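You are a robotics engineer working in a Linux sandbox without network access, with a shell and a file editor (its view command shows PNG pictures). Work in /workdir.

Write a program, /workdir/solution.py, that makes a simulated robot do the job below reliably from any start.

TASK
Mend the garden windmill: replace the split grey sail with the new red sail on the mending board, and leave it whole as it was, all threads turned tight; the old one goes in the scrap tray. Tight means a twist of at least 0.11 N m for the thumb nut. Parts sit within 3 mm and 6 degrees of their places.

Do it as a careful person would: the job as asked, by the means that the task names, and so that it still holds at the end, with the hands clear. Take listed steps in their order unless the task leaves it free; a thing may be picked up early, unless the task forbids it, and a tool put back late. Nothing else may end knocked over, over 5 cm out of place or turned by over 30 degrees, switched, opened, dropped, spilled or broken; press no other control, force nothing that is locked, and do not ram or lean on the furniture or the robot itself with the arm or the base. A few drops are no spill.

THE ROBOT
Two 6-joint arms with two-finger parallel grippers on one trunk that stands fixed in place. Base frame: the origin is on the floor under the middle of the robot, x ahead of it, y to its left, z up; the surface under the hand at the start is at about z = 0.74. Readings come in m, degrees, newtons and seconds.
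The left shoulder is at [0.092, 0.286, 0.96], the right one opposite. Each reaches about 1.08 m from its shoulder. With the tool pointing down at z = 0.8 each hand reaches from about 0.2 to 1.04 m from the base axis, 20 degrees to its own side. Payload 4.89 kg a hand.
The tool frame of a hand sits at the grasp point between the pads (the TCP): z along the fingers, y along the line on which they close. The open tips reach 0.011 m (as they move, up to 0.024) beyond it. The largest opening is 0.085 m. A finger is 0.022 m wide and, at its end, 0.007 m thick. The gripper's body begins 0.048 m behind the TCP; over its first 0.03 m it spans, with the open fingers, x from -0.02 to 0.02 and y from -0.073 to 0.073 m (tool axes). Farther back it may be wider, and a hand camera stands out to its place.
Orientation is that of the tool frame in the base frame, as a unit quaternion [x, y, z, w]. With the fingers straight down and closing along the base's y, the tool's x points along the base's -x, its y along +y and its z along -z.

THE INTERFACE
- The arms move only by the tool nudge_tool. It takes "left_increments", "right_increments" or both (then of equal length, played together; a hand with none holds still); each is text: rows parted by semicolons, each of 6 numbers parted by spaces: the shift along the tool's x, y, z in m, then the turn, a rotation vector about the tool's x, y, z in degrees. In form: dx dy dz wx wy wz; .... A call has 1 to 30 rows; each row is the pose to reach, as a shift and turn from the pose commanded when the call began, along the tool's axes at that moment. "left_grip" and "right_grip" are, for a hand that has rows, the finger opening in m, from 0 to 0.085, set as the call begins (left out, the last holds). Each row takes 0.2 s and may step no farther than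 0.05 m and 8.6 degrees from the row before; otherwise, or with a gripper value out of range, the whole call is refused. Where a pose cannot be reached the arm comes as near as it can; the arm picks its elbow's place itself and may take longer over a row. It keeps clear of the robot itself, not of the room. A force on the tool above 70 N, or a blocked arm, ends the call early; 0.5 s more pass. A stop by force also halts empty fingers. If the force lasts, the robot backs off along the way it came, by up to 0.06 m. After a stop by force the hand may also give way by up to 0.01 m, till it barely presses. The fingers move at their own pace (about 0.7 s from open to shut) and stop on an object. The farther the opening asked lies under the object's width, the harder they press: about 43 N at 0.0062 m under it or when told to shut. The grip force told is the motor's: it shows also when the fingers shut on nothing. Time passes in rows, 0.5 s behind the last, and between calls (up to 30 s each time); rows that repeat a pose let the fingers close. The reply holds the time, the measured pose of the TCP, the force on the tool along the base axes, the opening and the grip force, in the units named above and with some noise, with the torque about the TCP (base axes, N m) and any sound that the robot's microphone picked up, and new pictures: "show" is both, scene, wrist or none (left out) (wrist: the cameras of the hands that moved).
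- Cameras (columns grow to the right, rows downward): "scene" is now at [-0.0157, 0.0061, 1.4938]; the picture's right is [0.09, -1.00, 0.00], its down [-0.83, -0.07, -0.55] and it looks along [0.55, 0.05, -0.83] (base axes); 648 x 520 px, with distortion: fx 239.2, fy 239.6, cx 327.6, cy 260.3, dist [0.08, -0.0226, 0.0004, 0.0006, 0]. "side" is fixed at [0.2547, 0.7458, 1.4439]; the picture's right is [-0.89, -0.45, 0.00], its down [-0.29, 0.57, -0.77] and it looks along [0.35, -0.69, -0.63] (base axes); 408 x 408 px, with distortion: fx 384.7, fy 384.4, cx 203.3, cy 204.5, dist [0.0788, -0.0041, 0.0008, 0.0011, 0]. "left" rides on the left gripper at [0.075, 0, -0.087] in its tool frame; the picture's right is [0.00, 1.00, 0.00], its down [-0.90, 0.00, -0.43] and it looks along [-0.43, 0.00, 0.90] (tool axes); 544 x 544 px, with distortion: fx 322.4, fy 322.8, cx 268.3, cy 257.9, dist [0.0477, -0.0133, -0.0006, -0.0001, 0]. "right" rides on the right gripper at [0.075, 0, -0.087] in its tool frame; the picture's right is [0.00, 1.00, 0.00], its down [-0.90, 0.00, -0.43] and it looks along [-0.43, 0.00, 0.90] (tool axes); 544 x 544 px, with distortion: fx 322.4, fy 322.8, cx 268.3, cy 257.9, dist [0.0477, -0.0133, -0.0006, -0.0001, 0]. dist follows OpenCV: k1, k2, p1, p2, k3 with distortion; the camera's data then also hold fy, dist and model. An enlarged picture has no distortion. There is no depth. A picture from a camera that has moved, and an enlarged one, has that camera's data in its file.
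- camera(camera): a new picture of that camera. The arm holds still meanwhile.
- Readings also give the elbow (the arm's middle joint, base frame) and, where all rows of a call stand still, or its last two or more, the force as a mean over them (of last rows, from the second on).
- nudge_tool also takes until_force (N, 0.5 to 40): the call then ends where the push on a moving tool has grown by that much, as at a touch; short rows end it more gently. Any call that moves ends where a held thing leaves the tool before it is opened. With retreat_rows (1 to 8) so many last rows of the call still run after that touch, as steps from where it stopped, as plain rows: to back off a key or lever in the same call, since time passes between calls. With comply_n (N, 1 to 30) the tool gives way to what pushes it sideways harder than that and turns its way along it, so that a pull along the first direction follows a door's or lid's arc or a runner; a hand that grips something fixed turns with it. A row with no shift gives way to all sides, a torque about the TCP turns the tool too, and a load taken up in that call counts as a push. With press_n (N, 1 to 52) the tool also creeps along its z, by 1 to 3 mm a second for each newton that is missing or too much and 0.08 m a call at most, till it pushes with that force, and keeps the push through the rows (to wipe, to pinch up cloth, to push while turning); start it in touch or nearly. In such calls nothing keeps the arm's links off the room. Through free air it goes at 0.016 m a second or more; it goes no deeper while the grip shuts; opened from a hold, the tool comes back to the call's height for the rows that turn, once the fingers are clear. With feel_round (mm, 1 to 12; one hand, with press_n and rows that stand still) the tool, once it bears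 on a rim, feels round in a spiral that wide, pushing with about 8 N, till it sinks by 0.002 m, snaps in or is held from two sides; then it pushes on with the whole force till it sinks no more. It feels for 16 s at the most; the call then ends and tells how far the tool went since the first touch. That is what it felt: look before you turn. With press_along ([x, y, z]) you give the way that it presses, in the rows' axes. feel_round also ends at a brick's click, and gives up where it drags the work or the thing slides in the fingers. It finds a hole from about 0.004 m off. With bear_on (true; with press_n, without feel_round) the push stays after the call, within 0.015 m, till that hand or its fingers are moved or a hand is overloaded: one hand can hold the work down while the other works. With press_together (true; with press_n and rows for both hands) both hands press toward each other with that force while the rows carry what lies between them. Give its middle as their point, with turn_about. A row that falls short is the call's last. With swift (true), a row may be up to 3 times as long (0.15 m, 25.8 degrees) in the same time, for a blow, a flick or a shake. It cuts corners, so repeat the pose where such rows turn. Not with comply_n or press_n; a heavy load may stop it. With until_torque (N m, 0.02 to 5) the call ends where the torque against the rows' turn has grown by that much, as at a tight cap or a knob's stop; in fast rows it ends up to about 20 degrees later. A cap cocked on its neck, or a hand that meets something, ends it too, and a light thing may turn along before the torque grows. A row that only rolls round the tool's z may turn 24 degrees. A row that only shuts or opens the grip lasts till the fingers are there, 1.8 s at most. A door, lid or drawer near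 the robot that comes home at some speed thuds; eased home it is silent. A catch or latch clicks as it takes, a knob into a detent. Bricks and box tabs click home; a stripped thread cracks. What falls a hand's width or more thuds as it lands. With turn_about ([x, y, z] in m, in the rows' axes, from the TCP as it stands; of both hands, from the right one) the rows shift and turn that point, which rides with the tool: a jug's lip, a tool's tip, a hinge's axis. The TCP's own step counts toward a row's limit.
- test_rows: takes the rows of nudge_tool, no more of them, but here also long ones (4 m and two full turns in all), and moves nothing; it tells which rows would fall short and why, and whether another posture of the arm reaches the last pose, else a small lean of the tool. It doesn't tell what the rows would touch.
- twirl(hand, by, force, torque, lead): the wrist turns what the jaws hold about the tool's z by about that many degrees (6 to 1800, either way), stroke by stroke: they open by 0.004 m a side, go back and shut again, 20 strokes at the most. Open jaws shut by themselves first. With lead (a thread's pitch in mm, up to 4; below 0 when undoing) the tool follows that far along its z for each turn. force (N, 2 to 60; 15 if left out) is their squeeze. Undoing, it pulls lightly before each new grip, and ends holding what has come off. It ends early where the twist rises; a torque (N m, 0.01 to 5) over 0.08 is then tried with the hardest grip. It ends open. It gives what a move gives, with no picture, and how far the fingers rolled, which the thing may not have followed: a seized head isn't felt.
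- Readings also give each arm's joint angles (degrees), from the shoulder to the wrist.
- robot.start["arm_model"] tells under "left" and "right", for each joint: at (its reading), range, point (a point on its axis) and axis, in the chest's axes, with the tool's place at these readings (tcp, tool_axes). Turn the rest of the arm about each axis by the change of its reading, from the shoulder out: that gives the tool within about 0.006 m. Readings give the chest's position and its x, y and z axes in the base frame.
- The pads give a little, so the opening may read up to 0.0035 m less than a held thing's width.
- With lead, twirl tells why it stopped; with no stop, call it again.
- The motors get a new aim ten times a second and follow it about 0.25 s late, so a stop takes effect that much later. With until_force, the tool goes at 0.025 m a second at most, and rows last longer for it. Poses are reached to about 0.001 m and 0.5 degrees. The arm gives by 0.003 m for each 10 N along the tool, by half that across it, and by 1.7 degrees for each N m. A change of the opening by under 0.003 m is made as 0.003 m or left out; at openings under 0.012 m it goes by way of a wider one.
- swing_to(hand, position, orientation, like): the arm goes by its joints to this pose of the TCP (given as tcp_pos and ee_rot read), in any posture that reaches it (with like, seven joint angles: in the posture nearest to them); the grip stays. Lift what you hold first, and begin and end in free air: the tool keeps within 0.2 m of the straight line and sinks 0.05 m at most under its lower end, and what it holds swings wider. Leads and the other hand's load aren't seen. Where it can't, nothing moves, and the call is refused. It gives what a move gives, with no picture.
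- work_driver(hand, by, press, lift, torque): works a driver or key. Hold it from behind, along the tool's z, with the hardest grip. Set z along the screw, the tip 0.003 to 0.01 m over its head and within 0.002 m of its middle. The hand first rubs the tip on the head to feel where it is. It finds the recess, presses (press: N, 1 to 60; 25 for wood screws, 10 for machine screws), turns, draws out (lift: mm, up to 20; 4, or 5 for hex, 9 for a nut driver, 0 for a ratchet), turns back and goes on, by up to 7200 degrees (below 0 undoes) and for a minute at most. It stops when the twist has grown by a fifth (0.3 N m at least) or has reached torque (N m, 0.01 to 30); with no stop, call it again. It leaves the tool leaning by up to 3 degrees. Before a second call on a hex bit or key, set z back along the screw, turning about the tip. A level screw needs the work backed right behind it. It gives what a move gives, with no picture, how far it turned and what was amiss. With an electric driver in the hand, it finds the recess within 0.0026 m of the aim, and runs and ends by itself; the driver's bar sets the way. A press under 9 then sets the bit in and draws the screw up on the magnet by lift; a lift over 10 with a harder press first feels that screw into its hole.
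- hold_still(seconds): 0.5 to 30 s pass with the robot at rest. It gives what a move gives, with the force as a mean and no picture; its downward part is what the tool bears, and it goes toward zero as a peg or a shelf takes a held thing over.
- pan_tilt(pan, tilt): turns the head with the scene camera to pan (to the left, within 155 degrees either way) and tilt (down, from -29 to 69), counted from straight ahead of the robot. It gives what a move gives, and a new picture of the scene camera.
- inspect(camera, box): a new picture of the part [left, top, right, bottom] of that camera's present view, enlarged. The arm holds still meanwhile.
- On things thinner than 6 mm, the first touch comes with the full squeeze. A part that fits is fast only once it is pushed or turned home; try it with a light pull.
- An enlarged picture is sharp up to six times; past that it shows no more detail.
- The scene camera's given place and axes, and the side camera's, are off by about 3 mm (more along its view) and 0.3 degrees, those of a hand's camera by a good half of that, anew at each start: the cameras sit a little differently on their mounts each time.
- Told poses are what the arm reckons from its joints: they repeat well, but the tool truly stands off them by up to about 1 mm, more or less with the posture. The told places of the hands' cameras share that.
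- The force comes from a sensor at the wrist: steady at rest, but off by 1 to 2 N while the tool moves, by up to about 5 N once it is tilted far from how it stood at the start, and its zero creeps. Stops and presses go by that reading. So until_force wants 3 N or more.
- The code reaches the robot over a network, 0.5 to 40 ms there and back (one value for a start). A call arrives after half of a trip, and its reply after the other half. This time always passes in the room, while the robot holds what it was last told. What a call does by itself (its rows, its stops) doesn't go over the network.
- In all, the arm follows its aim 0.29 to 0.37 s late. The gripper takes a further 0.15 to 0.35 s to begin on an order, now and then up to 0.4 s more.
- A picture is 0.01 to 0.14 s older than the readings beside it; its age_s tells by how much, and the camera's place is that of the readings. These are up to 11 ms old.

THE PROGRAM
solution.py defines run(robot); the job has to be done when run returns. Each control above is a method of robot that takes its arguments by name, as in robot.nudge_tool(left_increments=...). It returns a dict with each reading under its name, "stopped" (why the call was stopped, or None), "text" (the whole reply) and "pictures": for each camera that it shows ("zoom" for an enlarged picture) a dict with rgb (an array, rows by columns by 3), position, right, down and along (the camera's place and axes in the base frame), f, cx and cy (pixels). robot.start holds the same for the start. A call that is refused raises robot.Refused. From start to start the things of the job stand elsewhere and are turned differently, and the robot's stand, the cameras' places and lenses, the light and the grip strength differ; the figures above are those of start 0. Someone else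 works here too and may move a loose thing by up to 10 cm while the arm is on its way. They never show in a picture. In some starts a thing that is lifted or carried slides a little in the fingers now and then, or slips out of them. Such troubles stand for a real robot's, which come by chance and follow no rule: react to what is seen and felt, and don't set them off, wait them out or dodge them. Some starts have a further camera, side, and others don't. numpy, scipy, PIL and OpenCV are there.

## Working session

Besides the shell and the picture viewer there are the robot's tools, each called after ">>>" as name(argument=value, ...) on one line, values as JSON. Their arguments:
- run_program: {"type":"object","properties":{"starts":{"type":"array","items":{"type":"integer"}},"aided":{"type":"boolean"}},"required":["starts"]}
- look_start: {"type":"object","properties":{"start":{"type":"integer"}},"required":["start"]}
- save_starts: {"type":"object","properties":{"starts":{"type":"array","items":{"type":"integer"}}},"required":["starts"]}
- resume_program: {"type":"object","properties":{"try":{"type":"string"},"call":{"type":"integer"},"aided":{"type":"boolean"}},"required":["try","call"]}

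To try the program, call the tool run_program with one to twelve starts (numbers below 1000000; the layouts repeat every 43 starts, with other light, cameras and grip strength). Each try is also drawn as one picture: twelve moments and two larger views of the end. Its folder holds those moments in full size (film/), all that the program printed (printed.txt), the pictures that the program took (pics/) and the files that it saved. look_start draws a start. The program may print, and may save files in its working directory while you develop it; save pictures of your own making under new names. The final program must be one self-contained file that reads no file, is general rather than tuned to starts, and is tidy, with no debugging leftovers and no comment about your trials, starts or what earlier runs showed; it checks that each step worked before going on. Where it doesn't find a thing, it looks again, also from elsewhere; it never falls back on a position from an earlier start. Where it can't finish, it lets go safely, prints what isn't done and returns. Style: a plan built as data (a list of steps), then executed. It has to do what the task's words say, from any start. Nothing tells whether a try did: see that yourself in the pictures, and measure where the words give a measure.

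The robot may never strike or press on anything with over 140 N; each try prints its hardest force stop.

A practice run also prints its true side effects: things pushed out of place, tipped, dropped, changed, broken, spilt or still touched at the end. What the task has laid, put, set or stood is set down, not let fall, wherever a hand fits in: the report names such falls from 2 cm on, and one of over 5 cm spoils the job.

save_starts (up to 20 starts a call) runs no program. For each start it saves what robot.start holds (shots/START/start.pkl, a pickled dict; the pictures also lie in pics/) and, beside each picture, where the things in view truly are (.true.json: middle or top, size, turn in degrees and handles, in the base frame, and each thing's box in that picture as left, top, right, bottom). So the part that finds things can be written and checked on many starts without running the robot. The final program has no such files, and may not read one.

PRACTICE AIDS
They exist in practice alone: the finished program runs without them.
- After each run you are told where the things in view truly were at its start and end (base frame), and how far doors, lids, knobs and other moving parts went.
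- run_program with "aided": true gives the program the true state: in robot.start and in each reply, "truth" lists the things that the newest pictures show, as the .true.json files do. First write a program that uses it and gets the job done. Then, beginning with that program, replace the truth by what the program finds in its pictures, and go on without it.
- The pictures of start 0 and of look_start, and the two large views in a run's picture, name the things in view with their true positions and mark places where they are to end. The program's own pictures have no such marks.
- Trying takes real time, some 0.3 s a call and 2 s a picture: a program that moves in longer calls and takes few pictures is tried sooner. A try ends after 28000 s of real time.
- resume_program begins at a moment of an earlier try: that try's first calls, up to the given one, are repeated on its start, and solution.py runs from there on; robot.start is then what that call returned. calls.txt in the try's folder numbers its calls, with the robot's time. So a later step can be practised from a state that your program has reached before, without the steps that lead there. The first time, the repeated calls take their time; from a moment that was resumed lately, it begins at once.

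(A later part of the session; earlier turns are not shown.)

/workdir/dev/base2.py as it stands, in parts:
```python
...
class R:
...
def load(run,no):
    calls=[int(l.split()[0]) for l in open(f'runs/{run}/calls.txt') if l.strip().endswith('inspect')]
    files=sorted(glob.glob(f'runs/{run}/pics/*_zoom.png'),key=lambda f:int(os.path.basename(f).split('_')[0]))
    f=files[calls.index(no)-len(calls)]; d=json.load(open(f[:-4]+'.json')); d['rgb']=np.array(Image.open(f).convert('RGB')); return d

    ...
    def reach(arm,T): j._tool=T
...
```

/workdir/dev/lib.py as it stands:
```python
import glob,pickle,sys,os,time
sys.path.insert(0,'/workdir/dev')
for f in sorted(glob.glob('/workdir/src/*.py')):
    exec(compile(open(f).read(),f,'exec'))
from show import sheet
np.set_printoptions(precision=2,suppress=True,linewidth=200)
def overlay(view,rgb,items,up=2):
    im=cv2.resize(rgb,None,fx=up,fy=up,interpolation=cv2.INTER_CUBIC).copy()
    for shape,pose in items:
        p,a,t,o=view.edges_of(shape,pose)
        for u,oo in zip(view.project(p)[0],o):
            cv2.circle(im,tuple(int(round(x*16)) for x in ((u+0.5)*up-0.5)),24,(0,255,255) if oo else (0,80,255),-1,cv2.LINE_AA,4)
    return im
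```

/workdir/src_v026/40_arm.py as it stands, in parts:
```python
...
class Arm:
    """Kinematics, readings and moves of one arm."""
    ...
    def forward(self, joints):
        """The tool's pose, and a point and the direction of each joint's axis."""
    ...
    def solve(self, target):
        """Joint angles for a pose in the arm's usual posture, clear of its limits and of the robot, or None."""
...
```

```bash
cd /workdir && python3 - <<'E'
import json,glob,os
for f in sorted(glob.glob('runs/026_start257/pics/*_zoom.json')):
    n=int(os.path.basename(f)[:3])
    d=json.load(open(f))
    if n<20 and n>3: print(n, list(d.keys()))
    if n>=200 and n<=345:
        print(n, {k:(v if not isinstance(v,list) else [round(x,3) for x in v]) for k,v in d.items() if k in('position','along','camera','name')})
E
cat dev/mont.py; cat build.py
```

```text
4 ['position', 'right', 'down', 'along', 'f', 'cx', 'cy', 'age_s']
7 ['position', 'right', 'down', 'along', 'f', 'cx', 'cy', 'age_s']
9 ['position', 'right', 'down', 'along', 'f', 'cx', 'cy', 'age_s']
12 ['position', 'right', 'down', 'along', 'f', 'cx', 'cy', 'age_s']
16 ['position', 'right', 'down', 'along', 'f', 'cx', 'cy', 'age_s']
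18 ['position', 'right', 'down', 'along', 'f', 'cx', 'cy', 'age_s']
200 {'position': [0.406, -0.201, 0.953], 'along': [0.331, -0.266, -0.905]}
202 {'position': [0.461, -0.348, 0.954], 'along': [0.066, 0.426, -0.902]}
210 {'position': [-0.012, -0.02, 1.502], 'along': [0.614, -0.167, -0.772]}
213 {'position': [0.403, -0.217, 0.954], 'along': [0.328, -0.278, -0.903]}
215 {'position': [0.454, -0.365, 0.954], 'along': [0.078, 0.426, -0.901]}
218 {'position': [0.534, -0.22, 0.914], 'along': [-0.314, -0.425, -0.849]}
224 {'position': [0.507, -0.224, 0.917], 'along': [-0.315, -0.426, -0.848]}
226 {'position': [0.52, 0.222, 0.937], 'along': [-0.018, 0.065, -0.998]}
233 {'position': [-0.012, -0.02, 1.502], 'along': [0.614, -0.167, -0.772]}
235 {'position': [0.517, 0.318, 0.951], 'along': [0.056, -0.423, -0.905]}
237 {'position': [0.459, 0.172, 0.952], 'along': [0.34, 0.269, -0.901]}
241 {'position': [0.527, 0.08, 0.905], 'along': [-0.01, 0.557, -0.83]}
247 {'position': [0.526, 0.085, 0.899], 'along': [-0.013, 0.555, -0.832]}
251 {'position': [0.637, -0.058, 1.078], 'along': [-0.43, -0.637, -0.639]}
257 {'position': [0.638, -0.108, 1.028], 'along': [-0.422, -0.641, -0.641]}
261 {'position': [0.635, -0.105, 0.99], 'along': [0.448, 0.469, -0.761]}
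263 {'position': [0.504, -0.135, 0.932], 'along': [0.456, 0.461, -0.762]}
269 {'position': [0.493, -0.144, 0.941], 'along': [0.479, 0.461, -0.747]}
270 {'position': [0.493, -0.144, 0.941], 'along': [0.479, 0.46, -0.747]}
272 {'position': [0.625, 0.229, 0.905], 'along': [0.427, -0.048, -0.903]}
278 {'position': [0.625, 0.23, 0.907], 'along': [0.426, -0.052, -0.903]}
280 {'position': [0.585, -0.097, 0.99], 'along': [0.428, -0.062, -0.901]}
283 {'position': [0.535, -0.02, 0.981], 'along': [0.433, -0.063, -0.899]}
288 {'position': [0.535, -0.019, 0.977], 'along': [0.432, -0.067, -0.9]}
289 {'position': [0.535, -0.019, 0.977], 'along': [0.432, -0.067, -0.9]}
291 {'position': [0.451, 0.162, 0.91], 'along': [0.423, -0.068, -0.904]}
297 {'position': [-0.012, -0.02, 1.502], 'along': [0.614, -0.167, -0.772]}
300 {'position': [0.423, 0.078, 0.985], 'along': [0.418, -0.108, -0.902]}
302 {'position': [0.411, -0.063, 0.951], 'along': [0.455, 0.461, -0.762]}
311 {'position': [-0.012, -0.02, 1.502], 'along': [0.614, -0.167, -0.772]}
313 {'position': [0.439, 0.092, 0.986], 'along': [0.421, -0.103, -0.901]}
315 {'position': [0.427, -0.047, 0.951], 'along': [0.458, 0.457, -0.762]}
324 {'position': [-0.012, -0.02, 1.502], 'along': [0.614, -0.167, -0.772]}
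326 {'position': [0.561, 0.191, 0.983], 'along': [-0.035, -0.428, -0.903]}
328 {'position': [0.457, 0.038, 0.984], 'along': [0.386, 0.192, -0.902]}
331 {'position': [0.623, 0.211, 0.859], 'along': [-0.398, -0.711, -0.579]}
337 {'position': [0.601, 0.198, 0.86], 'along': [-0.32, -0.749, -0.58]}
339 {'position': [0.462, 0.149, 0.907], 'along': [0.581, 0.008, -0.814]}
import sys
from PIL import Image, ImageDraw
def mont(files,out='pics/m.png',cols=3,size=None):
    ims=[Image.open(f).convert('RGB') for f in files]
    if size: ims=[i.resize((size,int(size*i.height/i.width)),Image.LANCZOS) for i in ims]
    w=max(i.width for i in ims);h=max(i.height for i in ims)
    W=Image.new('RGB',(w*min(cols,len(ims)),h*((len(ims)+cols-1)//cols)))
    for k,(i,f) in enumerate(zip(ims,files)):
        ImageDraw.Draw(i).text((2,2),'/'.join(f.split('/')[-3:]),fill='yellow')
        W.paste(i,((k%cols)*w,(k//cols)*h))
    W.save(out)
if __name__=='__main__':
    mont(sys.argv[3:],cols=int(sys.argv[1]),size=int(sys.argv[2]))
"""build.py [clean | dev [until TITLE] [resume RUN TITLE] [extra FILE]]"""
import sys,glob,pickle,numpy as np
a=sys.argv[1:]
src=''.join(open(f).read() for f in sorted(glob.glob('/workdir/src/*.py')))
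if a and a[0]=='dev':
    if 'extra' in a: src+=open(a[a.index('extra')+1]).read()
    src+=open('/workdir/dev/tail.py').read()
    if 'until' in a: src+='\nUNTIL=%r\n'%a[a.index('until')+1]
    if 'resume' in a:
        run,title=a[a.index('resume')+1:a.index('resume')+3]
        st=[s for s in pickle.load(open(f'/workdir/runs/{run}/states.pkl','rb')) if s['after']==title][-1]
        n=int(run.split('start')[1])%43
        st['arm_model']=pickle.load(open(f'/workdir/shots/{n}/start.pkl','rb'))['arm_model']
        def plain(x):
            if isinstance(x,np.ndarray): return x.tolist()
            if isinstance(x,(list,tuple)): return [plain(y) for y in x]
            if isinstance(x,dict): return {k:plain(v) for k,v in x.items()}
            return x.item() if isinstance(x,np.generic) else x
        src+='\nRESUME=%r\n'%plain(st); print('resume call',st['call'])
open('/workdir/solution.py','w').write(src); compile(src,'solution.py','exec')
```

```bash
cd /workdir && P=runs/026_start257/pics; python3 dev/mont.py 6 250 $(for n in 269 270 272 278 280 283 288 289 291 297 300 302 311 313 315 324 326 328 331 337 339; do echo $P/${n}_zoom.png; done) $(ls $P/*_zoom.png | awk -F/ '{n=substr($4,1,3)+0; if(n>339) print}' | head -3); ls $P/*_zoom.png | awk -F/ '{printf "%s ", substr($4,1,3)}'
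```

```text
004 007 009 012 016 018 021 027 090 092 098 100 110 112 118 120 129 132 137 139 142 144 146 167 183 185 187 194 195 197 200 202 210 213 215 218 224 226 233 235 237 241 247 251 257 261 263 269 270 272 278 280 283 288 289 291 297 300 302 311 313 315 324 326 328 331 337 339 356 362 364 371 373 375 377 383 385 387 393 394 396 402 404 406 420 469 470 471 472 473 476 477 478 
```

View /workdir/pics/m.png

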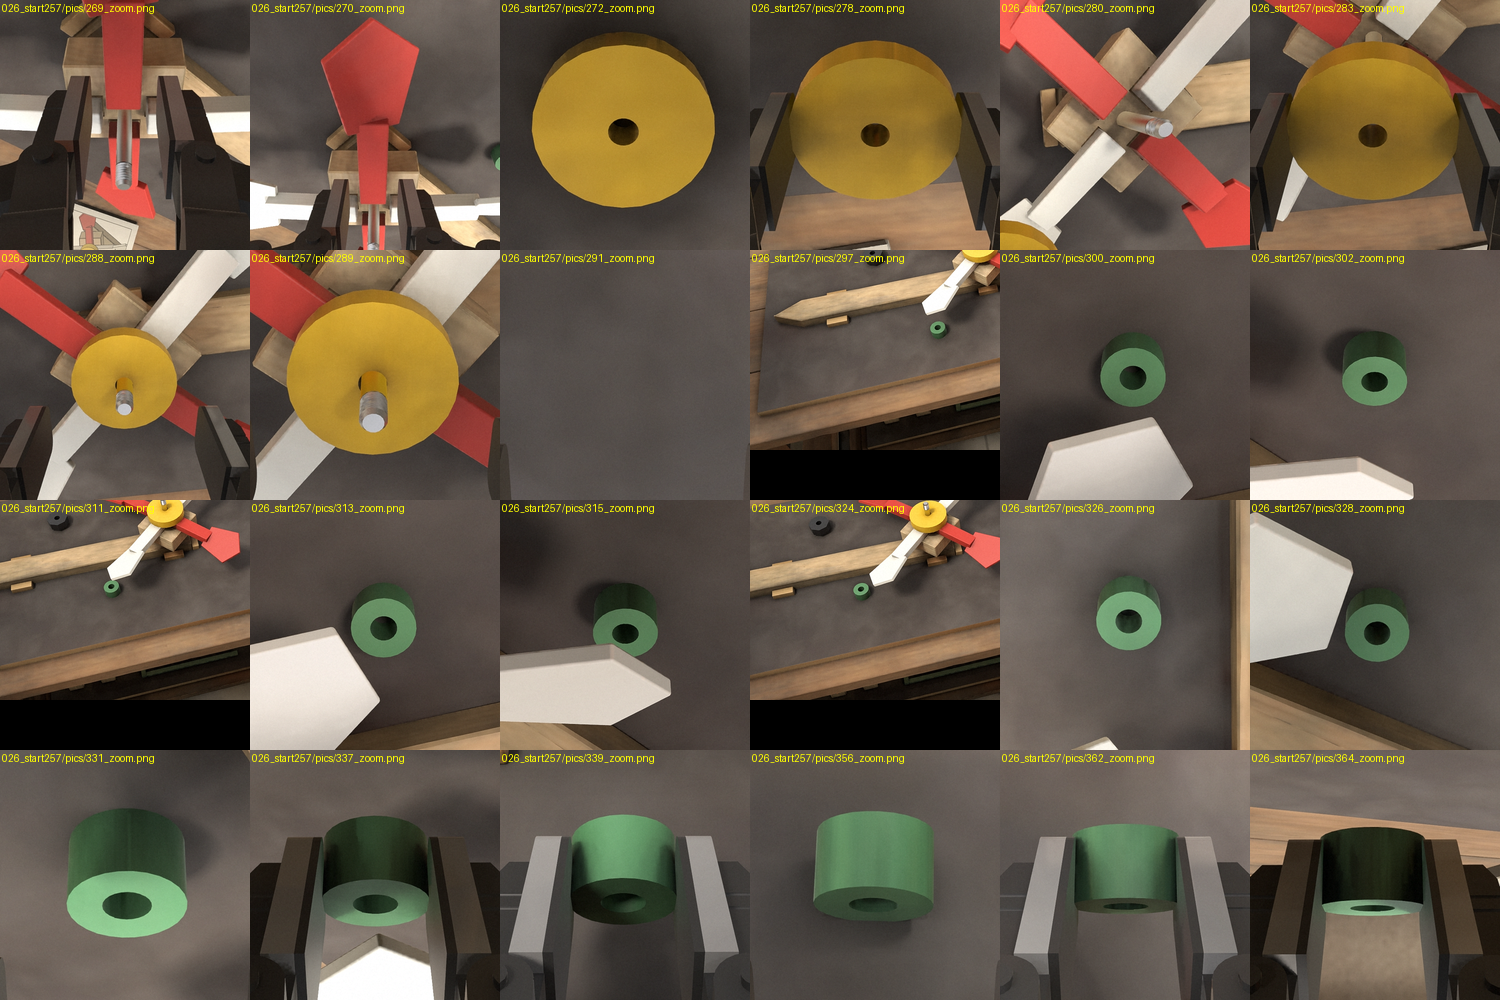

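```bash
cd /workdir && cp solution.py /workdir/solution_v026.py && cat > solution.py <<'E'
def run(robot):
    print(robot.start["text"])
    rows = "; ".join("0 0 %.4f 0 0 0" % -z for z in (0.005, 0.015, 0.025, 0.035, 0.042, 0.045, 0.045))
    print(robot.test_rows(left_increments=rows)["text"])
    r = robot.nudge_tool(left_increments=rows, show="both")
    print(r["stopped"], r["text"])
E
```

```text
(no output)
```

>>> resume_program(try="026_start257", call=296)

```text
start 257: the program ran to its end; ended at 666 s after 2 calls; force stops 0; side effects: none; picture: runs/027_start257/film.png
truly, at the start (base frame, m): windmill hub middle [0.61, -0.03, 0.8], turned -45.0 degrees; white sail middle [0.66, -0.081, 0.81], turned -45.0 degrees; red sail middle [0.66, 0.02, 0.81], turned 45.0 degrees; white sail middle [0.56, 0.02, 0.81], turned 135.0 degrees; red sail middle [0.476, -0.259, 0.761], turned 124.0 degrees; yellow face disc middle [0.61, -0.03, 0.831], turned -90.0 degrees; green spacer bead middle [0.61, -0.03, 0.844], turned -90.0 degrees; thumb nut middle [0.61, -0.03, 0.86], turned -90.0 degrees; split grey sail middle [0.56, -0.081, 0.81], turned -135.0 degrees; scrap tray inside top [0.7, -0.275, 0.756], turned -90.0 degrees; scrap tray middle [0.7, -0.275, 0.766], turned -90.0 degrees; windmill stake middle [0.61, 0.115, 0.806], turned -90.0 degrees; purple t-shirt middle [0.565, -0.576, 0.766], its own corners (two of the hem, then the upper outer ends) [[0.477, -0.529, 0.742], [0.593, -0.647, 0.742], [0.612, -0.625, 0.756], [0.543, -0.502, 0.741]], the middle of its top edge [0.672, -0.641, 0.748], 20% lying open; mending board middle [0.62, -0.03, 0.758], turned -90.0 degrees
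truly, at the end (base frame, m): windmill hub middle [0.61, -0.03, 0.8], turned -45.0 degrees; white sail middle [0.661, -0.081, 0.81], turned -45.0 degrees; red sail middle [0.661, 0.02, 0.81], turned 45.0 degrees; white sail middle [0.56, 0.02, 0.81], turned 135.0 degrees; red sail middle [0.56, -0.081, 0.81], turned -135.0 degrees; yellow face disc middle [0.61, -0.031, 0.831], turned -136.0 degrees; green spacer bead middle [0.525, 0.151, 0.762], turned 88.0 degrees; thumb nut middle [0.7, 0.14, 0.76], turned 45.0 degrees; split grey sail middle [0.701, -0.275, 0.765], turned -90.0 degrees; scrap tray inside top [0.7, -0.275, 0.756], turned -90.0 degrees; windmill stake middle [0.61, 0.115, 0.806], turned -90.0 degrees; mending board middle [0.62, -0.03, 0.758], turned -90.0 degrees; purple t-shirt middle [0.565, -0.576, 0.766], its own corners (two of the hem, then the upper outer ends) [[0.477, -0.529, 0.742], [0.593, -0.647, 0.742], [0.612, -0.625, 0.756], [0.543, -0.502, 0.741]], the middle of its top edge [0.672, -0.641, 0.748], 20% lying open; scrap tray middle [0.7, -0.275, 0.766], turned -90.0 degrees
clock: 664.3
left_tcp_pos: [0.5023, 0.1512, 0.7732]
left_ee_rot: [0.862, 0.001, 0.507, 0.006]
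left_ft_force: [-0.2, -1.8, 0.2]
left_mean force: [-0.16, -1.52, 0.74]
left_moment: [0.0, -0.01, 0.23]
left_finger_gap: 0.0281
left_grasp_force: 0.0
left_joint angles: [26.8, 57.5, 0.0, 135.0, 250.6, 112.7, -165.7]
left_elbow: [0.377, 0.252, 1.1892]
right_tcp_pos: [0.4697, -0.481, 1.0812]
right_ee_rot: [-0.002, 1.0, 0.003, -0.002]
right_ft_force: [0.2, 0.9, -0.3]
right_mean force: [-0.06, 1.0, -0.15]
right_moment: [-0.14, 0.03, -0.03]
right_finger_gap: 0.0103
right_grasp_force: 0.1
right_joint angles: [-27.5, -13.0, 0.0, 110.4, 97.0, 89.8, -27.7]
right_elbow: [-0.0219, -0.37, 1.3741]
left joints allow a turn about the tool's z of: [10.0, -340.0]
chest position: [0.0, 0.0, 0.96]
chest axes: [[1.0, 0.0, 0.0], [0.0, 1.0, 0.0], [0.0, 0.0, 1.0]]
head pan, tilt: [-15.2, 50.5]
left hand would fall short: row 5, 6, 7 (row 5: the arm would meet the robot's body; short by 0.01 m and 0.0 degrees; no clear posture reaches the last pose from here; it does with the tool turned by [7.0, 0.0, 13.0] degrees about the base axes)
None clock: 665.9
left_tcp_pos: [0.4741, 0.1514, 0.7891]
left_ee_rot: [0.862, 0.001, 0.507, 0.006]
left_ft_force: [-0.5, -1.6, -0.2]
left_moment: [0.01, -0.08, 0.21]
left_finger_gap: 0.0281
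left_grasp_force: 0.1
left_joint angles: [29.2, 55.2, 0.0, 138.9, 251.8, 114.7, -164.4]
left_elbow: [0.3611, 0.2438, 1.2021]
left hand out of reach, approached as far as the arm can: row 5 (row 5: the arm would meet the robot's body; short by 0.01 m and 0.0 degrees)
right_tcp_pos: [0.4697, -0.481, 1.0812]
right_ee_rot: [-0.002, 1.0, 0.003, -0.002]
right_ft_force: [0.1, 1.0, -0.2]
right_moment: [-0.14, 0.02, -0.02]
right_finger_gap: 0.0103
right_grasp_force: 0.1
right_joint angles: [-27.5, -13.0, 0.0, 110.4, 97.0, 89.8, -27.7]
right_elbow: [-0.0219, -0.37, 1.3741]
left joints allow a turn about the tool's z of: [10.0, -340.0]
chest position: [0.0, 0.0, 0.96]
chest axes: [[1.0, 0.0, 0.0], [0.0, 1.0, 0.0], [0.0, 0.0, 1.0]]
head pan, tilt: [-15.2, 50.5]
```

```bash
cd /workdir && cp solution_v026.py solution.py && ls dev; grep -l test_rows dev/* runs/*/solution.py 2>/dev/null | head; cat src/10_geometry.py; python3 - <<'E'
import pickle
s=pickle.load(open('shots/42/start.pkl','rb'))
print(s['arm_model'])
E
```

```text
base.py
base2.py
e1.py
e2.py
e3.py
e4.py
e5.py
ed.py
g1.py
handfit.py
lib.py
mont.py
names.py
poses.pkl
poses.py
reach_rows.pkl
replay.py
shapefit.py
show.py
summ.py
t10.py
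t11.py
t12.py
t13.py
t16.py
t4.py
t5.py
t6.py
t7.py
t8.py
t9.py
t_ag.py
t_all.py
t_all2.py
t_drop.py
t_first.py
t_held.py
t_plan.py
t_scan.py
t_tray.py
t_tray2.py
t_tray3.py
t_w.py
tail.py
x_drop.py
x_off.py
x_pull.py
x_reach.py
x_tries.py
dev/x_reach.py
runs/019_start0/solution.py
runs/019_start1/solution.py
runs/027_start257/solution.py
"""Mends the garden windmill: the split grey sail goes to the scrap tray and the new red one takes its place.

Every thing is found by fitting a model of its edges to camera pictures. The plan is the list at the end.
"""
import functools
import itertools
import math
from collections import namedtuple

import cv2
import numpy as np
from scipy.spatial import ConvexHull
from scipy.spatial.transform import Rotation

MM = 0.001
X, Y, Z = np.eye(3)
TABLE = 0.74  # the table's rough height; the true one follows from the pictures


# ---------------------------------------------------------------- poses (4 x 4 matrices)

def unit(v):
    v = np.asarray(v, float)
    return v / np.linalg.norm(v, axis=-1, keepdims=True)


def shift(x=0.0, y=0.0, z=0.0):
    pose = np.eye(4)
    pose[:3, 3] = x, y, z
    return pose


def turn(axis, degrees=1.0):
    pose = np.eye(4)
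    pose[:3, :3] = cv2.Rodrigues(np.asarray(axis, float) * math.radians(degrees))[0]
    return pose


def inverse(pose):
    return np.linalg.inv(pose)


def carry(pose, points):
    """Points of a pose's own frame, in the frame that the pose is given in."""
    return np.asarray(points, float) @ pose[:3, :3].T + pose[:3, 3]


def place(pose):
    return pose[:3, 3].copy()


def moved_to(pose, point):
    pose = pose.copy()
    pose[:3, 3] = point
    return pose


def about(point, pose):
    """The same turn, about a point."""
    return shift(*point) @ pose @ shift(*-np.asarray(point))


def rotation_vector(pose):
    """The pose's turn as an axis whose length is the angle in degrees."""
    return Rotation.from_matrix(pose[:3, :3]).as_rotvec(degrees=True)


def heading(vector):
    return math.degrees(math.atan2(vector[1], vector[0]))


def angle_between(a, b):
    return math.degrees(math.acos(np.clip(unit(a) @ unit(b), -1, 1)))


def wrapped(degrees, period=360.0):
    return (degrees + period / 2) % period - period / 2


def distance(a, b):
    return float(np.linalg.norm(place(a) - place(b)))


def lean(tool):
    """How many degrees the fingers are from pointing straight down."""
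    return angle_between(tool[:3, 2], -Z)


def frame(axes, origin):
    pose = shift(*origin)
    pose[:3, :3] = Rotation.from_matrix(np.column_stack(axes)).as_matrix()
    return pose


def tool_down(yaw, pitch=0.0):
    """Fingers down with the hand's camera facing yaw; pitch leans the fingers the same way."""
    return turn(Z, yaw) @ turn(Y, 180 - pitch)
{'left': {'at': [9.42, 7.05, 0.0, 97.18, 104.18, 90.0, 9.44], 'range': [[-170.0, 170.0], [-95.0, 112.0], [0.0, 0.0], [2.0, 164.0], [-66.0, 273.0], [-170.0, 170.0], [-175.0, 175.0]], 'point': [[0.06, 0.42, 0.0], [0.0374, 0.2839, 0.0], [0.0374, 0.2839, 0.0], [0.1103, 0.4045, 0.4218], [0.4852, 0.3423, 0.3254], [0.4644, 0.217, 0.3254], [0.5629, 0.2007, 0.2253]], 'axis': [[0.0, 0.0, -1.0], [0.1637, 0.9865, 0.0], [0.0, 0.0, 0.0], [0.1637, 0.9865, 0.0], [-0.1637, -0.9865, 0.0], [0.9865, -0.1637, -0.0009], [0.0009, -0.0001, 1.0]], 'slides': [False, False, False, False, False, False, False], 'tcp': [0.5628, 0.2007, 0.0832], 'tool_axes': [[-1.0, -0.0002, 0.0009], [-0.0002, 1.0, 0.0001], [-0.0009, 0.0001, -1.0]]}, 'right': {'at': [0.25, 9.89, 0.0, 94.69, 104.56, 90.04, 0.25], 'range': [[-170.0, 170.0], [-95.0, 112.0], [0.0, 0.0], [2.0, 164.0], [-66.0, 273.0], [-170.0, 170.0], [-175.0, 175.0]], 'point': [[0.06, -0.42, 0.0], [0.0594, -0.282, 0.0], [0.0594, -0.282, 0.0], [0.133, -0.4127, 0.4187], [0.5123, -0.411, 0.32], [0.5118, -0.284, 0.32], [0.6118, -0.2836, 0.22]], 'axis': [[0.0, 0.0, 1.0], [-0.0044, 1.0, 0.0], [0.0, 0.0, 0.0], [-0.0044, 1.0, 0.0], [0.0044, -1.0, 0.0], [-1.0, -0.0044, 0.0003], [-0.0003, -0.0006, -1.0]], 'slides': [False, False, False, False, False, False, False], 'tcp': [0.6117, -0.2837, 0.078], 'tool_axes': [[-1.0, -0.0001, 0.0003], [-0.0001, 1.0, -0.0006], [-0.0003, -0.0006, -1.0]]}}
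```

```bash
cd /workdir && cat dev/x_reach.py; cat dev/tail.py; ls runs/019_start0; head -c 1500 runs/019_start0/printed.txt; python3 - <<'E'
import pickle
d=pickle.load(open('dev/reach_rows.pkl','rb'))
print(type(d),len(d)); print(d[0] if isinstance(d,list) else list(d)[:3])
E
```

```text
import pickle
def run(robot):
    job = Job(robot); job.hub.lost = True
    for a in job.arms.values(): a.go(a.home)
    rng = np.random.default_rng(int(abs(robot.start["right_tcp_pos"][0]) * 1e5)); out = []
    while len(out) < 500:
        arm = job.arms[rng.choice(["left", "right"])]
        p = rng.uniform((0.33, -0.4, 0.78), (0.88, 0.5, 0.95))
        T = moved_to(turn(carry(turn(Z, rng.uniform(0, 360)), X), 62 * rng.uniform() ** 0.6) @ tool_down(rng.uniform(0, 360)), p)
        q = arm.solve(T)
        if q is None: continue
        up = moved_to(T, (p[0], p[1], max(p[2], 0.93)))
        try: rows = arm.leg(arm.aim, up, 0.06)
        except Trouble: continue
        if len(rows) > 28: rows = rows[::2]
        rows = rows[:28] + [up, T]
        steps = [inverse(arm.aim) @ r for r in rows]
        text = "; ".join(" ".join("%.5f" % v for v in (*place(s), *rotation_vector(s))) for s in steps)
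        try: rep = robot.test_rows(**{arm.side + "_increments": text})
        except robot.Refused as e: rep = {"text": "REFUSED %s" % e}
        out.append((arm.side, T, q, len(rows), rep["text"]))
        if len(out) == 1: print(rep.keys())
    pickle.dump(out, open("reach.pkl", "wb"))


# ======== dev harness
import pickle, time, sys, os, traceback
np.set_printoptions(precision=2, suppress=True, linewidth=200)
_LOG = open("log.txt", "w"); _S = dict(n=0, truth={}, clock=0.0, t0=time.time(), k=0, pics=[])
def _log(*a): print(*a, file=_LOG); _LOG.flush()
_NAMES = {"thumb nut": "thumb nut", "green bead": "green spacer bead", "yellow disc": "yellow face disc", "split grey sail": "split grey sail",
          "new red sail": "red sail", "scrap tray": "scrap tray", "windmill": "windmill hub"}
class _Proxy:
    def __init__(s, robot): s.r = robot; s.start = robot.start; s.Refused = robot.Refused
    def __getattr__(s, name):
        def call(**k):
            rep = getattr(s.r, name)(**k); _S["n"] += 1
            if rep.get("truth"): _S["truth"] = rep["truth"]
            if name == "inspect":
                _S["pics"].append(rep["pictures"]["zoom"]); return rep
            _S["clock"] = rep.get("clock", _S["clock"])
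            side = "left" if "left_increments" in k else "right" if "right_increments" in k else _S.get("side", "left"); _S["side"] = side
            rows = k.get(side + "_increments", "").count(";") + 1
            opt = {a.replace(side + "_", ""): np.round(b, 4).tolist() for a, b in k.items() if not a.endswith("increments")}
            _log("  #%d t%.0f %s %s r%d" % (_S["n"], _S["clock"], name[:5], side[0], rows), opt or "", "p", np.array(rep[side + "_tcp_pos"]) * 1e3, "f", np.array(rep.get(side + "_mean force", rep[side + "_ft_force"])),
                 "mz", rep[side + "_moment"][2], "g", round(rep[side + "_finger_gap"] * 1e3, 1), "j6", rep[side + "_joint angles"][-1], "STOP " + rep["stopped"].replace("the force on the tool changed by as much as was asked; the commanded pose now lies on the row's line, as far along as the tool got", "touch")[15:110] if rep["stopped"] else "",
                 [(a, b) for a, b in rep.items() if "sound" in a or "heard" in a] or "")
            if "feel_round" in k: _log("   TEXT", " | ".join(l for l in rep["text"].split("\n") if not l.startswith(("left_", "right_", "clock", "chest", "head"))))
            return rep
        return call
_vinit = View.__init__
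def _vi(s, picture, *a): _vinit(s, picture, *a); s.rgb = picture["rgb"]; s.no = _S["n"]; s.best = -1
View.__init__ = _vi
_agree = agreement
def agreement(shape, pose, views):
    a = _agree(shape, pose, views); _S["last"] = a
    for v in views:
        if a > v.best or getattr(v, "shape", None) is not shape:
            v.k = getattr(v, "k", 0) + (getattr(v, "shape", shape) is not shape); v.best = a; v.shape = shape
            im = v.rgb.copy(); p, _, _, o = v.edges_of(shape, pose)
            for u, oo in zip(v.project(p)[0], o): cv2.circle(im, tuple(int(x * 16) for x in u), 16, (0, 255, 255) if oo else (0, 80, 255), -1, cv2.LINE_AA, 4)
            cv2.putText(im, "%d %.2f" % (v.no, a), (4, 40), 0, 0.8, (255, 0, 255), 2)
            cv2.imwrite("fit_%03d_%d.jpg" % (v.no, v.k), im[:, :, ::-1])
    _log("     agree %.2f %s <- %s" % (a, [v.no for v in views], sys._getframe(1).f_code.co_name))
    return a
_settle = Thing.settle
def _st(s, pose, carrier=None):
    old = None if s.local is None else s.pose
    _settle(s, pose, carrier)
    if _S["n"] and s.name in _NAMES:
        mid = place(s.pose) - 0.012 * Z if s.name == "windmill" else s.middle
        T = [np.array(t["centre"]) for t in _S["truth"] if t["name"] == _NAMES[s.name]]
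        err = min((mid - t for t in T), key=np.linalg.norm) * 1e3 if T else ""
        _log("    SET", s.name, "<-", sys._getframe(1).f_code.co_name, mid * 1e3, Rotation.from_matrix(s.pose[:3, :3]).as_euler("ZYX", degrees=True).round(1), "err", err,
             "d", "" if old is None else (place(s.pose) - place(old)) * 1e3, "" if not isinstance(carrier, Arm) else "inhand %s %s" % (place(s.local) * 1e3, rotation_vector(turn(Y, 180) @ s.local).round(1)))
Thing.settle = _st
def _wrap(entry):
    title, step, *d = entry
    def f(job, *a):
        _log("STEP", title, "call", _S["n"], "clock", _S["clock"], "real %.0f" % (time.time() - _S["t0"]))
        try: return step(job, *a)
        except Exception as e: _log("TROUBLE", repr(e), "" if isinstance(e, Trouble) else traceback.format_exc()); raise
        finally:
            state = {t.name + str(i): (getattr(t.carrier, "side", getattr(t.carrier, "name", None)), t.local, t.lost) for i, t in enumerate(job.things)}
            state["cams"] = [(c.offset, c.bias) for c in (job.scene, job.arms["left"].camera, job.arms["right"].camera)]
            state["widths"] = [a.width for a in job.arms.values()]; state["call"] = _S["n"]; state["after"] = title
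            _S.setdefault("states", []).append(state); pickle.dump(_S["states"], open("states.pkl", "wb"))
    return (title, f, *d)
PLAN[:] = [_wrap(e) for e in PLAN]
_run = run
def run(robot):
    if "RESUME" in globals():
        st = RESUME; _S["n"] = st["call"]; init = Job.__init__
        robot.start["pictures"] = {n: robot.camera(camera=n)["pictures"][n] for n in ("scene", "left", "right")}
        robot.start.setdefault("arm_model", st["arm_model"]); _S["n"] += 3
        def again(job, r):
            init(job, r)
            for c, (o, b) in zip((job.scene, job.arms["left"].camera, job.arms["right"].camera), st["cams"]): c.offset, c.bias = np.array(o), np.array(b)
            for a, w in zip(job.arms.values(), st["widths"]): a.note(r.start); a.aim = a.pose.copy(); a.width = w
            for i, t in enumerate(job.things):
                c, l, t.lost = st[t.name + str(i)]; t.local = None if l is None else np.array(l)
                t.carrier = job.hub if c == "windmill" else job.arms.get(c)
                if c in job.arms: job.arms[c].load = t
        Job.__init__ = again
        del PLAN[:[e[0] for e in PLAN].index(st["after"]) + 1]
    if "UNTIL" in globals(): del PLAN[[e[0] for e in PLAN].index(UNTIL) + 1:]
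    _run(_Proxy(robot))
    _log("END clock", _S["clock"], "real %.0f" % (time.time() - _S["t0"]))
calls.txt
film
film.png
pics
printed.txt
reach.pkl
solution.py
dict_keys(['stopped', 'text', 'every row is in reach', 'truth', 'pictures'])
<class 'list'> 1000
('left', array([0.58205525, 0.46116079, 1.1151339 ]), array([[0.060084  , 0.41998799, 0.9599    ],
       [0.10584933, 0.28983741, 0.9599    ],
       [0.14911879, 0.44386274, 1.37482187],
       [0.47321103, 0.55785467, 1.18605354],
       [0.51536727, 0.43808259, 1.18602393],
       [0.52338604, 0.42514584, 1.04547351]]), array([-19.38311429,  12.48493639, 106.30743722,  74.8260737 ,
        81.44232429,  51.40209531]), 16, 'every row is in reach', 44.62501162670012)
```

```bash
cd /workdir && sed -e 's/p = rng.uniform((0.33, -0.4, 0.78), (0.88, 0.5, 0.95))/p = rng.uniform((0.28, -0.45, 0.77), (0.62, 0.5, 0.97))/' -e 's/if q is None: continue/if q is None or np.linalg.norm(arm.forward(q)[1][3:, :2], axis=1).min() > 0.42: continue/' dev/x_reach.py > dev/x_reach2.py && python3 - <<'E'
import glob
src=''.join(open(f).read() for f in sorted(glob.glob('/workdir/src/*.py')))
open('/workdir/solution.py','w').write(src+open('/workdir/dev/x_reach2.py').read())
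E
tail -22 solution.py | head -12
```

```text
def run(robot):
    job = Job(robot); job.hub.lost = True
    for a in job.arms.values(): a.go(a.home)
    rng = np.random.default_rng(int(abs(robot.start["right_tcp_pos"][0]) * 1e5)); out = []
    while len(out) < 500:
        arm = job.arms[rng.choice(["left", "right"])]
        p = rng.uniform((0.28, -0.45, 0.77), (0.62, 0.5, 0.97))
        T = moved_to(turn(carry(turn(Z, rng.uniform(0, 360)), X), 62 * rng.uniform() ** 0.6) @ tool_down(rng.uniform(0, 360)), p)
        q = arm.solve(T)
        if q is None or np.linalg.norm(arm.forward(q)[1][3:, :2], axis=1).min() > 0.42: continue
        up = moved_to(T, (p[0], p[1], max(p[2], 0.93)))
        try: rows = arm.leg(arm.aim, up, 0.06)
```

>>> run_program(starts=[0,1,2])

```text
start 0: the program ran to its end; ended at 23 s after 502 calls; force stops 0; side effects: none; picture: runs/028_start0/film.png
truly, at the start (base frame, m): windmill hub middle [0.51, 0.17, 0.8], turned -45.0 degrees; white sail middle [0.56, 0.119, 0.81], turned -45.0 degrees; red sail middle [0.56, 0.22, 0.81], turned 45.0 degrees; white sail middle [0.46, 0.22, 0.81], turned 135.0 degrees; red sail middle [0.37, -0.146, 0.756], turned -151.0 degrees; yellow face disc middle [0.51, 0.17, 0.831], turned -90.0 degrees; green spacer bead middle [0.51, 0.17, 0.844], turned -90.0 degrees; thumb nut middle [0.51, 0.17, 0.86], turned -90.0 degrees; split grey sail middle [0.46, 0.119, 0.81], turned -135.0 degrees; scrap tray inside top [0.582, 0.004, 0.756], turned -134.0 degrees; scrap tray middle [0.582, 0.004, 0.766], turned -134.0 degrees; windmill stake middle [0.51, 0.315, 0.806], turned -90.0 degrees; windmill leaflet middle [0.873, 0.243, 0.873], turned -88.0 degrees; mending board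 middle [0.52, 0.17, 0.758], turned -90.0 degrees; purple t-shirt middle [0.465, -0.376, 0.766], its own corners (two of the hem, then the upper outer ends) [[0.377, -0.329, 0.742], [0.493, -0.447, 0.742], [0.512, -0.425, 0.756], [0.443, -0.302, 0.741]], the middle of its top edge [0.572, -0.441, 0.748], 20% lying open
truly, at the end (base frame, m): windmill hub middle [0.51, 0.17, 0.8], turned -45.0 degrees; white sail middle [0.56, 0.119, 0.81], turned -45.0 degrees; red sail middle [0.56, 0.22, 0.81], turned 45.0 degrees; white sail middle [0.46, 0.22, 0.81], turned 135.0 degrees; red sail middle [0.37, -0.146, 0.756], turned -151.0 degrees; yellow face disc middle [0.51, 0.17, 0.831], turned -90.0 degrees; green spacer bead middle [0.51, 0.17, 0.844], turned -90.0 degrees; thumb nut middle [0.51, 0.17, 0.86], turned -90.0 degrees; split grey sail middle [0.46, 0.119, 0.81], turned -135.0 degrees; scrap tray inside top [0.582, 0.004, 0.756], turned -134.0 degrees; purple t-shirt middle [0.465, -0.376, 0.766], its own corners (two of the hem, then the upper outer ends) [[0.377, -0.329, 0.742], [0.493, -0.447, 0.742], [0.512, -0.425, 0.756], [0.443, -0.302, 0.741]], the middle of its top edge [0.572, -0.441, 0.748], 20% lying open; yellow duster middle [0.453, -0.665, 0.757], its own corners [[0.47, -0.667, 0.741], [0.431, -0.768, 0.747], [0.474, -0.717, 0.782], [0.493, -0.559, 0.741]], 29% lying open; windmill stake middle [0.51, 0.315, 0.806], turned -90.0 degrees; folded purple t-shirt middle [0.761, -0.383, 0.771], turned -89.0 degrees; folded purple t-shirt middle [0.759, -0.391, 0.75], turned -91.0 degrees
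dict_keys(['stopped', 'text', 'every row is in reach', 'pictures'])

start 1: the program ran to its end; ended at 23 s after 502 calls; force stops 0; side effects: none; picture: runs/028_start1/film.png
truly, at the start (base frame, m): windmill hub middle [0.66, 0.02, 0.8], turned -45.0 degrees; white sail middle [0.71, -0.031, 0.81], turned -45.0 degrees; red sail middle [0.71, 0.07, 0.81], turned 45.0 degrees; white sail middle [0.61, 0.07, 0.81], turned 135.0 degrees; red sail middle [0.537, -0.253, 0.772], turned 56.0 degrees; yellow face disc middle [0.66, 0.02, 0.831], turned -90.0 degrees; green spacer bead middle [0.66, 0.02, 0.844], turned -90.0 degrees; thumb nut middle [0.66, 0.02, 0.86], turned -90.0 degrees; split grey sail middle [0.61, -0.031, 0.81], turned -135.0 degrees; scrap tray inside top [0.683, -0.165, 0.756], turned 93.0 degrees; windmill stake middle [0.66, 0.165, 0.806], turned -90.0 degrees; scrap tray middle [0.683, -0.165, 0.766], turned 93.0 degrees; purple t-shirt middle [0.615, -0.526, 0.766], its own corners (two of the hem, then the upper outer ends) [[0.527, -0.479, 0.742], [0.643, -0.597, 0.742], [0.662, -0.575, 0.756], [0.593, -0.452, 0.741]], the middle of its top edge [0.722, -0.591, 0.748], 20% lying open; mending board middle [0.67, 0.02, 0.758], turned -90.0 degrees; folded purple t-shirt middle [0.911, -0.533, 0.771], turned -89.0 degrees; folded purple t-shirt middle [0.909, -0.541, 0.75], turned -91.0 degrees
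truly, at the end (base frame, m): windmill hub middle [0.66, 0.02, 0.8], turned -45.0 degrees; white sail middle [0.71, -0.031, 0.81], turned -45.0 degrees; red sail middle [0.71, 0.07, 0.81], turned 45.0 degrees; white sail middle [0.61, 0.07, 0.81], turned 135.0 degrees; red sail middle [0.537, -0.253, 0.772], turned 56.0 degrees; yellow face disc middle [0.66, 0.02, 0.831], turned -90.0 degrees; green spacer bead middle [0.66, 0.02, 0.844], turned -90.0 degrees; thumb nut middle [0.66, 0.02, 0.86], turned -90.0 degrees; split grey sail middle [0.61, -0.031, 0.81], turned -135.0 degrees; scrap tray inside top [0.683, -0.165, 0.756], turned 93.0 degrees; purple t-shirt middle [0.615, -0.526, 0.766], its own corners (two of the hem, then the upper outer ends) [[0.527, -0.479, 0.742], [0.643, -0.597, 0.742], [0.662, -0.575, 0.756], [0.593, -0.452, 0.741]], the middle of its top edge [0.722, -0.591, 0.748], 20% lying open
dict_keys(['stopped', 'text', 'every row is in reach', 'pictures'])

start 2: the program ran to its end; ended at 17 s after 502 calls; force stops 0; side effects: none; picture: runs/028_start2/film.png
truly, at the start (base frame, m): windmill hub middle [0.66, 0.02, 0.8], turned -45.0 degrees; white sail middle [0.71, -0.031, 0.81], turned -45.0 degrees; red sail middle [0.71, 0.07, 0.81], turned 45.0 degrees; white sail middle [0.61, 0.07, 0.81], turned 135.0 degrees; red sail middle [0.523, -0.276, 0.756], turned -175.0 degrees; yellow face disc middle [0.66, 0.02, 0.831], turned -90.0 degrees; green spacer bead middle [0.66, 0.02, 0.844], turned -90.0 degrees; thumb nut middle [0.66, 0.02, 0.86], turned -90.0 degrees; split grey sail middle [0.61, -0.031, 0.81], turned -135.0 degrees; scrap tray inside top [0.75, -0.225, 0.756], turned -90.0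 degrees; scrap tray middle [0.75, -0.225, 0.766], turned -90.0 degrees; purple t-shirt middle [0.615, -0.526, 0.766], its own corners (two of the hem, then the upper outer ends) [[0.527, -0.479, 0.742], [0.643, -0.597, 0.742], [0.662, -0.575, 0.756], [0.593, -0.452, 0.741]], the middle of its top edge [0.722, -0.591, 0.748], 20% lying open; windmill stake middle [0.66, 0.165, 0.806], turned -90.0 degrees; folded purple t-shirt middle [0.911, -0.533, 0.771], turned -89.0 degrees; mending board middle [0.67, 0.02, 0.758], turned -90.0 degrees; folded purple t-shirt middle [0.909, -0.541, 0.75], turned -91.0 degrees
truly, at the end (base frame, m): windmill hub middle [0.66, 0.02, 0.8], turned -45.0 degrees; white sail middle [0.71, -0.031, 0.81], turned -45.0 degrees; red sail middle [0.71, 0.07, 0.81], turned 45.0 degrees; white sail middle [0.61, 0.07, 0.81], turned 135.0 degrees; red sail middle [0.523, -0.276, 0.756], turned -175.0 degrees; yellow face disc middle [0.66, 0.02, 0.831], turned -90.0 degrees; green spacer bead middle [0.66, 0.02, 0.844], turned -90.0 degrees; thumb nut middle [0.66, 0.02, 0.86], turned -90.0 degrees; split grey sail middle [0.61, -0.031, 0.81], turned -135.0 degrees; scrap tray inside top [0.75, -0.225, 0.756], turned -90.0 degrees; purple t-shirt middle [0.615, -0.526, 0.766], its own corners (two of the hem, then the upper outer ends) [[0.527, -0.479, 0.742], [0.643, -0.597, 0.742], [0.662, -0.575, 0.756], [0.593, -0.452, 0.741]], the middle of its top edge [0.722, -0.591, 0.748], 20% lying open
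dict_keys(['stopped', 'text', 'every row is in reach', 'pictures'])
```

```bash
cd /workdir && cp solution_v026.py solution.py && cat dev/base2.py | head -40; cat > dev/t17.py <<'E'
import pickle,re,collections,sys,glob
import numpy as np
exec(''.join(open(f).read() for f in sorted(glob.glob('/workdir/src/*.py'))))
class R: pass
rows=[]
for run,n in (('028_start0',0),('028_start1',1),('028_start2',2),('019_start0',0),('019_start1',1)):
    r=R(); r.start=pickle.load(open(f'shots/{n}/start.pkl','rb'))
    arms={s:Arm(r,s) for s in ('left','right')}
    for side,T,q,nr,text in pickle.load(open(f'runs/{run}/reach.pkl','rb')):
        a=arms[side]; rows.append((side,T,q,nr,text,a.forward(q)[1],a.solve(T) is not None))
pickle.dump(rows,open('dev/reach2.pkl','wb'))
c=collections.Counter(re.sub(r'[-\d.]+','#',re.sub(r'row [\d, ]+','row # ',r[4]))[:150] for r in rows if r[6])
for k,v in c.most_common(20): print(v,k)
E
python3 dev/t17.py
```

```text
exec(open('dev/lib.py').read())
import json
class R:
    def __init__(s,n): s.start=pickle.load(open(f'shots/{n}/start.pkl','rb'))
def things(n):
    T=[]
    for f in glob.glob(f'shots/{n}/pics/*.true.json'): T+=json.load(open(f))['things']
    return T
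def setup(n):
    j=Job(R(n)); T=things(n); get=lambda name:[t for t in T if t['name']==name]
    hub=np.array(get('windmill hub')[0]['centre'])
    j.hub.settle(shift(*hub[:2],0.812)@turn(Z,-135))
    for t in (j.stake,j.board,j.surroundings): t.settle(shift(*hub[:2],0.752))
    t=get('scrap tray')[0]; j.tray.settle(shift(*t['centre'][:2],0.752)@turn(Z,t['yaw']))
    for a in j.arms.values(): a.pose=a.home.copy()
    return j,[t for t in get('red sail') if t['centre'][2]<0.8][0]
def desc(g): return 'tip %s z %s y %s w%.0f+%.0f'%(np.round(carry(g.pose,tip_reach(g.width)*Z)*1e3),np.round(g.pose[:3,2],1),np.round(g.pose[:3,1],1),g.width*1e3,g.play*1e3)
def plan(j,th,spot,side):
    t=time.time(); arms=sorted(j.arms.values(),key=lambda a:a.side!=side)
    for a in arms:
        g=j.direct_grip(a,th,spot)
        if g:
            T=th.pose@g.pose; c,b=j.berth(a,th,g,spot); G=spot.host.pose@b@g.pose
            return '%s %s yaw %.0f lean %.0f cost %.1f -> yaw %.0f lean %.0f cost %.1f (%.1fs)'%(a.side,desc(g),heading(-T[:3,0]),lean(T),j.grip_cost(a,th,th.pose,g),heading(-G[:3,0]),lean(G),c,time.time()-t)
    for gv,tk in (arms,arms[::-1]):
        p=j.relay(gv,tk,th,spot)
        if p: return 'RELAY %s %s lean %.0f | %s | meet %s leans %.0f (%.1fs)'%(gv.side,desc(p[0]),lean(th.pose@p[0].pose),desc(p[1]),np.round(place(p[2]),2),lean(p[2]@p[0].pose),time.time()-t)
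    return 'NONE (%.1fs)'%(time.time()-t)

from PIL import Image
def load(run,no):
    calls=[int(l.split()[0]) for l in open(f'runs/{run}/calls.txt') if l.strip().endswith('inspect')]
    files=sorted(glob.glob(f'runs/{run}/pics/*_zoom.png'),key=lambda f:int(os.path.basename(f).split('_')[0]))
    f=files[calls.index(no)-len(calls)]; d=json.load(open(f[:-4]+'.json')); d['rgb']=np.array(Image.open(f).convert('RGB')); return d

def mock_take(j,th,spot,side):
    """runs Hands.take with imaginary moves"""
    out=[]; t=time.time()
    def pick(arm,thing,g):
        T=thing.pose@g.pose; out.append('%s %s lean %.0f'%(arm.side[0],desc(g).split(' z ')[0]+' w%.0f+%.0f'%(g.width*1e3,g.play*1e3),lean(T)))
2241 every row is in reach
85 left hand would fall short: row # (row # : joint # at its end (# is at the shoulder); short by # m and # degrees; another posture of the arm reaches t
68 right hand would fall short: row # (row # : joint # at its end (# is at the shoulder); short by # m and # degrees; another posture of the arm reaches 
5 left hand would fall short: row # (row # : the arm would meet the robot's body; short by # m and # degrees; no clear posture reaches the last pose fro
1 right hand would fall short: row # (row # : the arm would meet the robot's body; short by # m and # degrees; no clear posture reaches the last pose fr
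```

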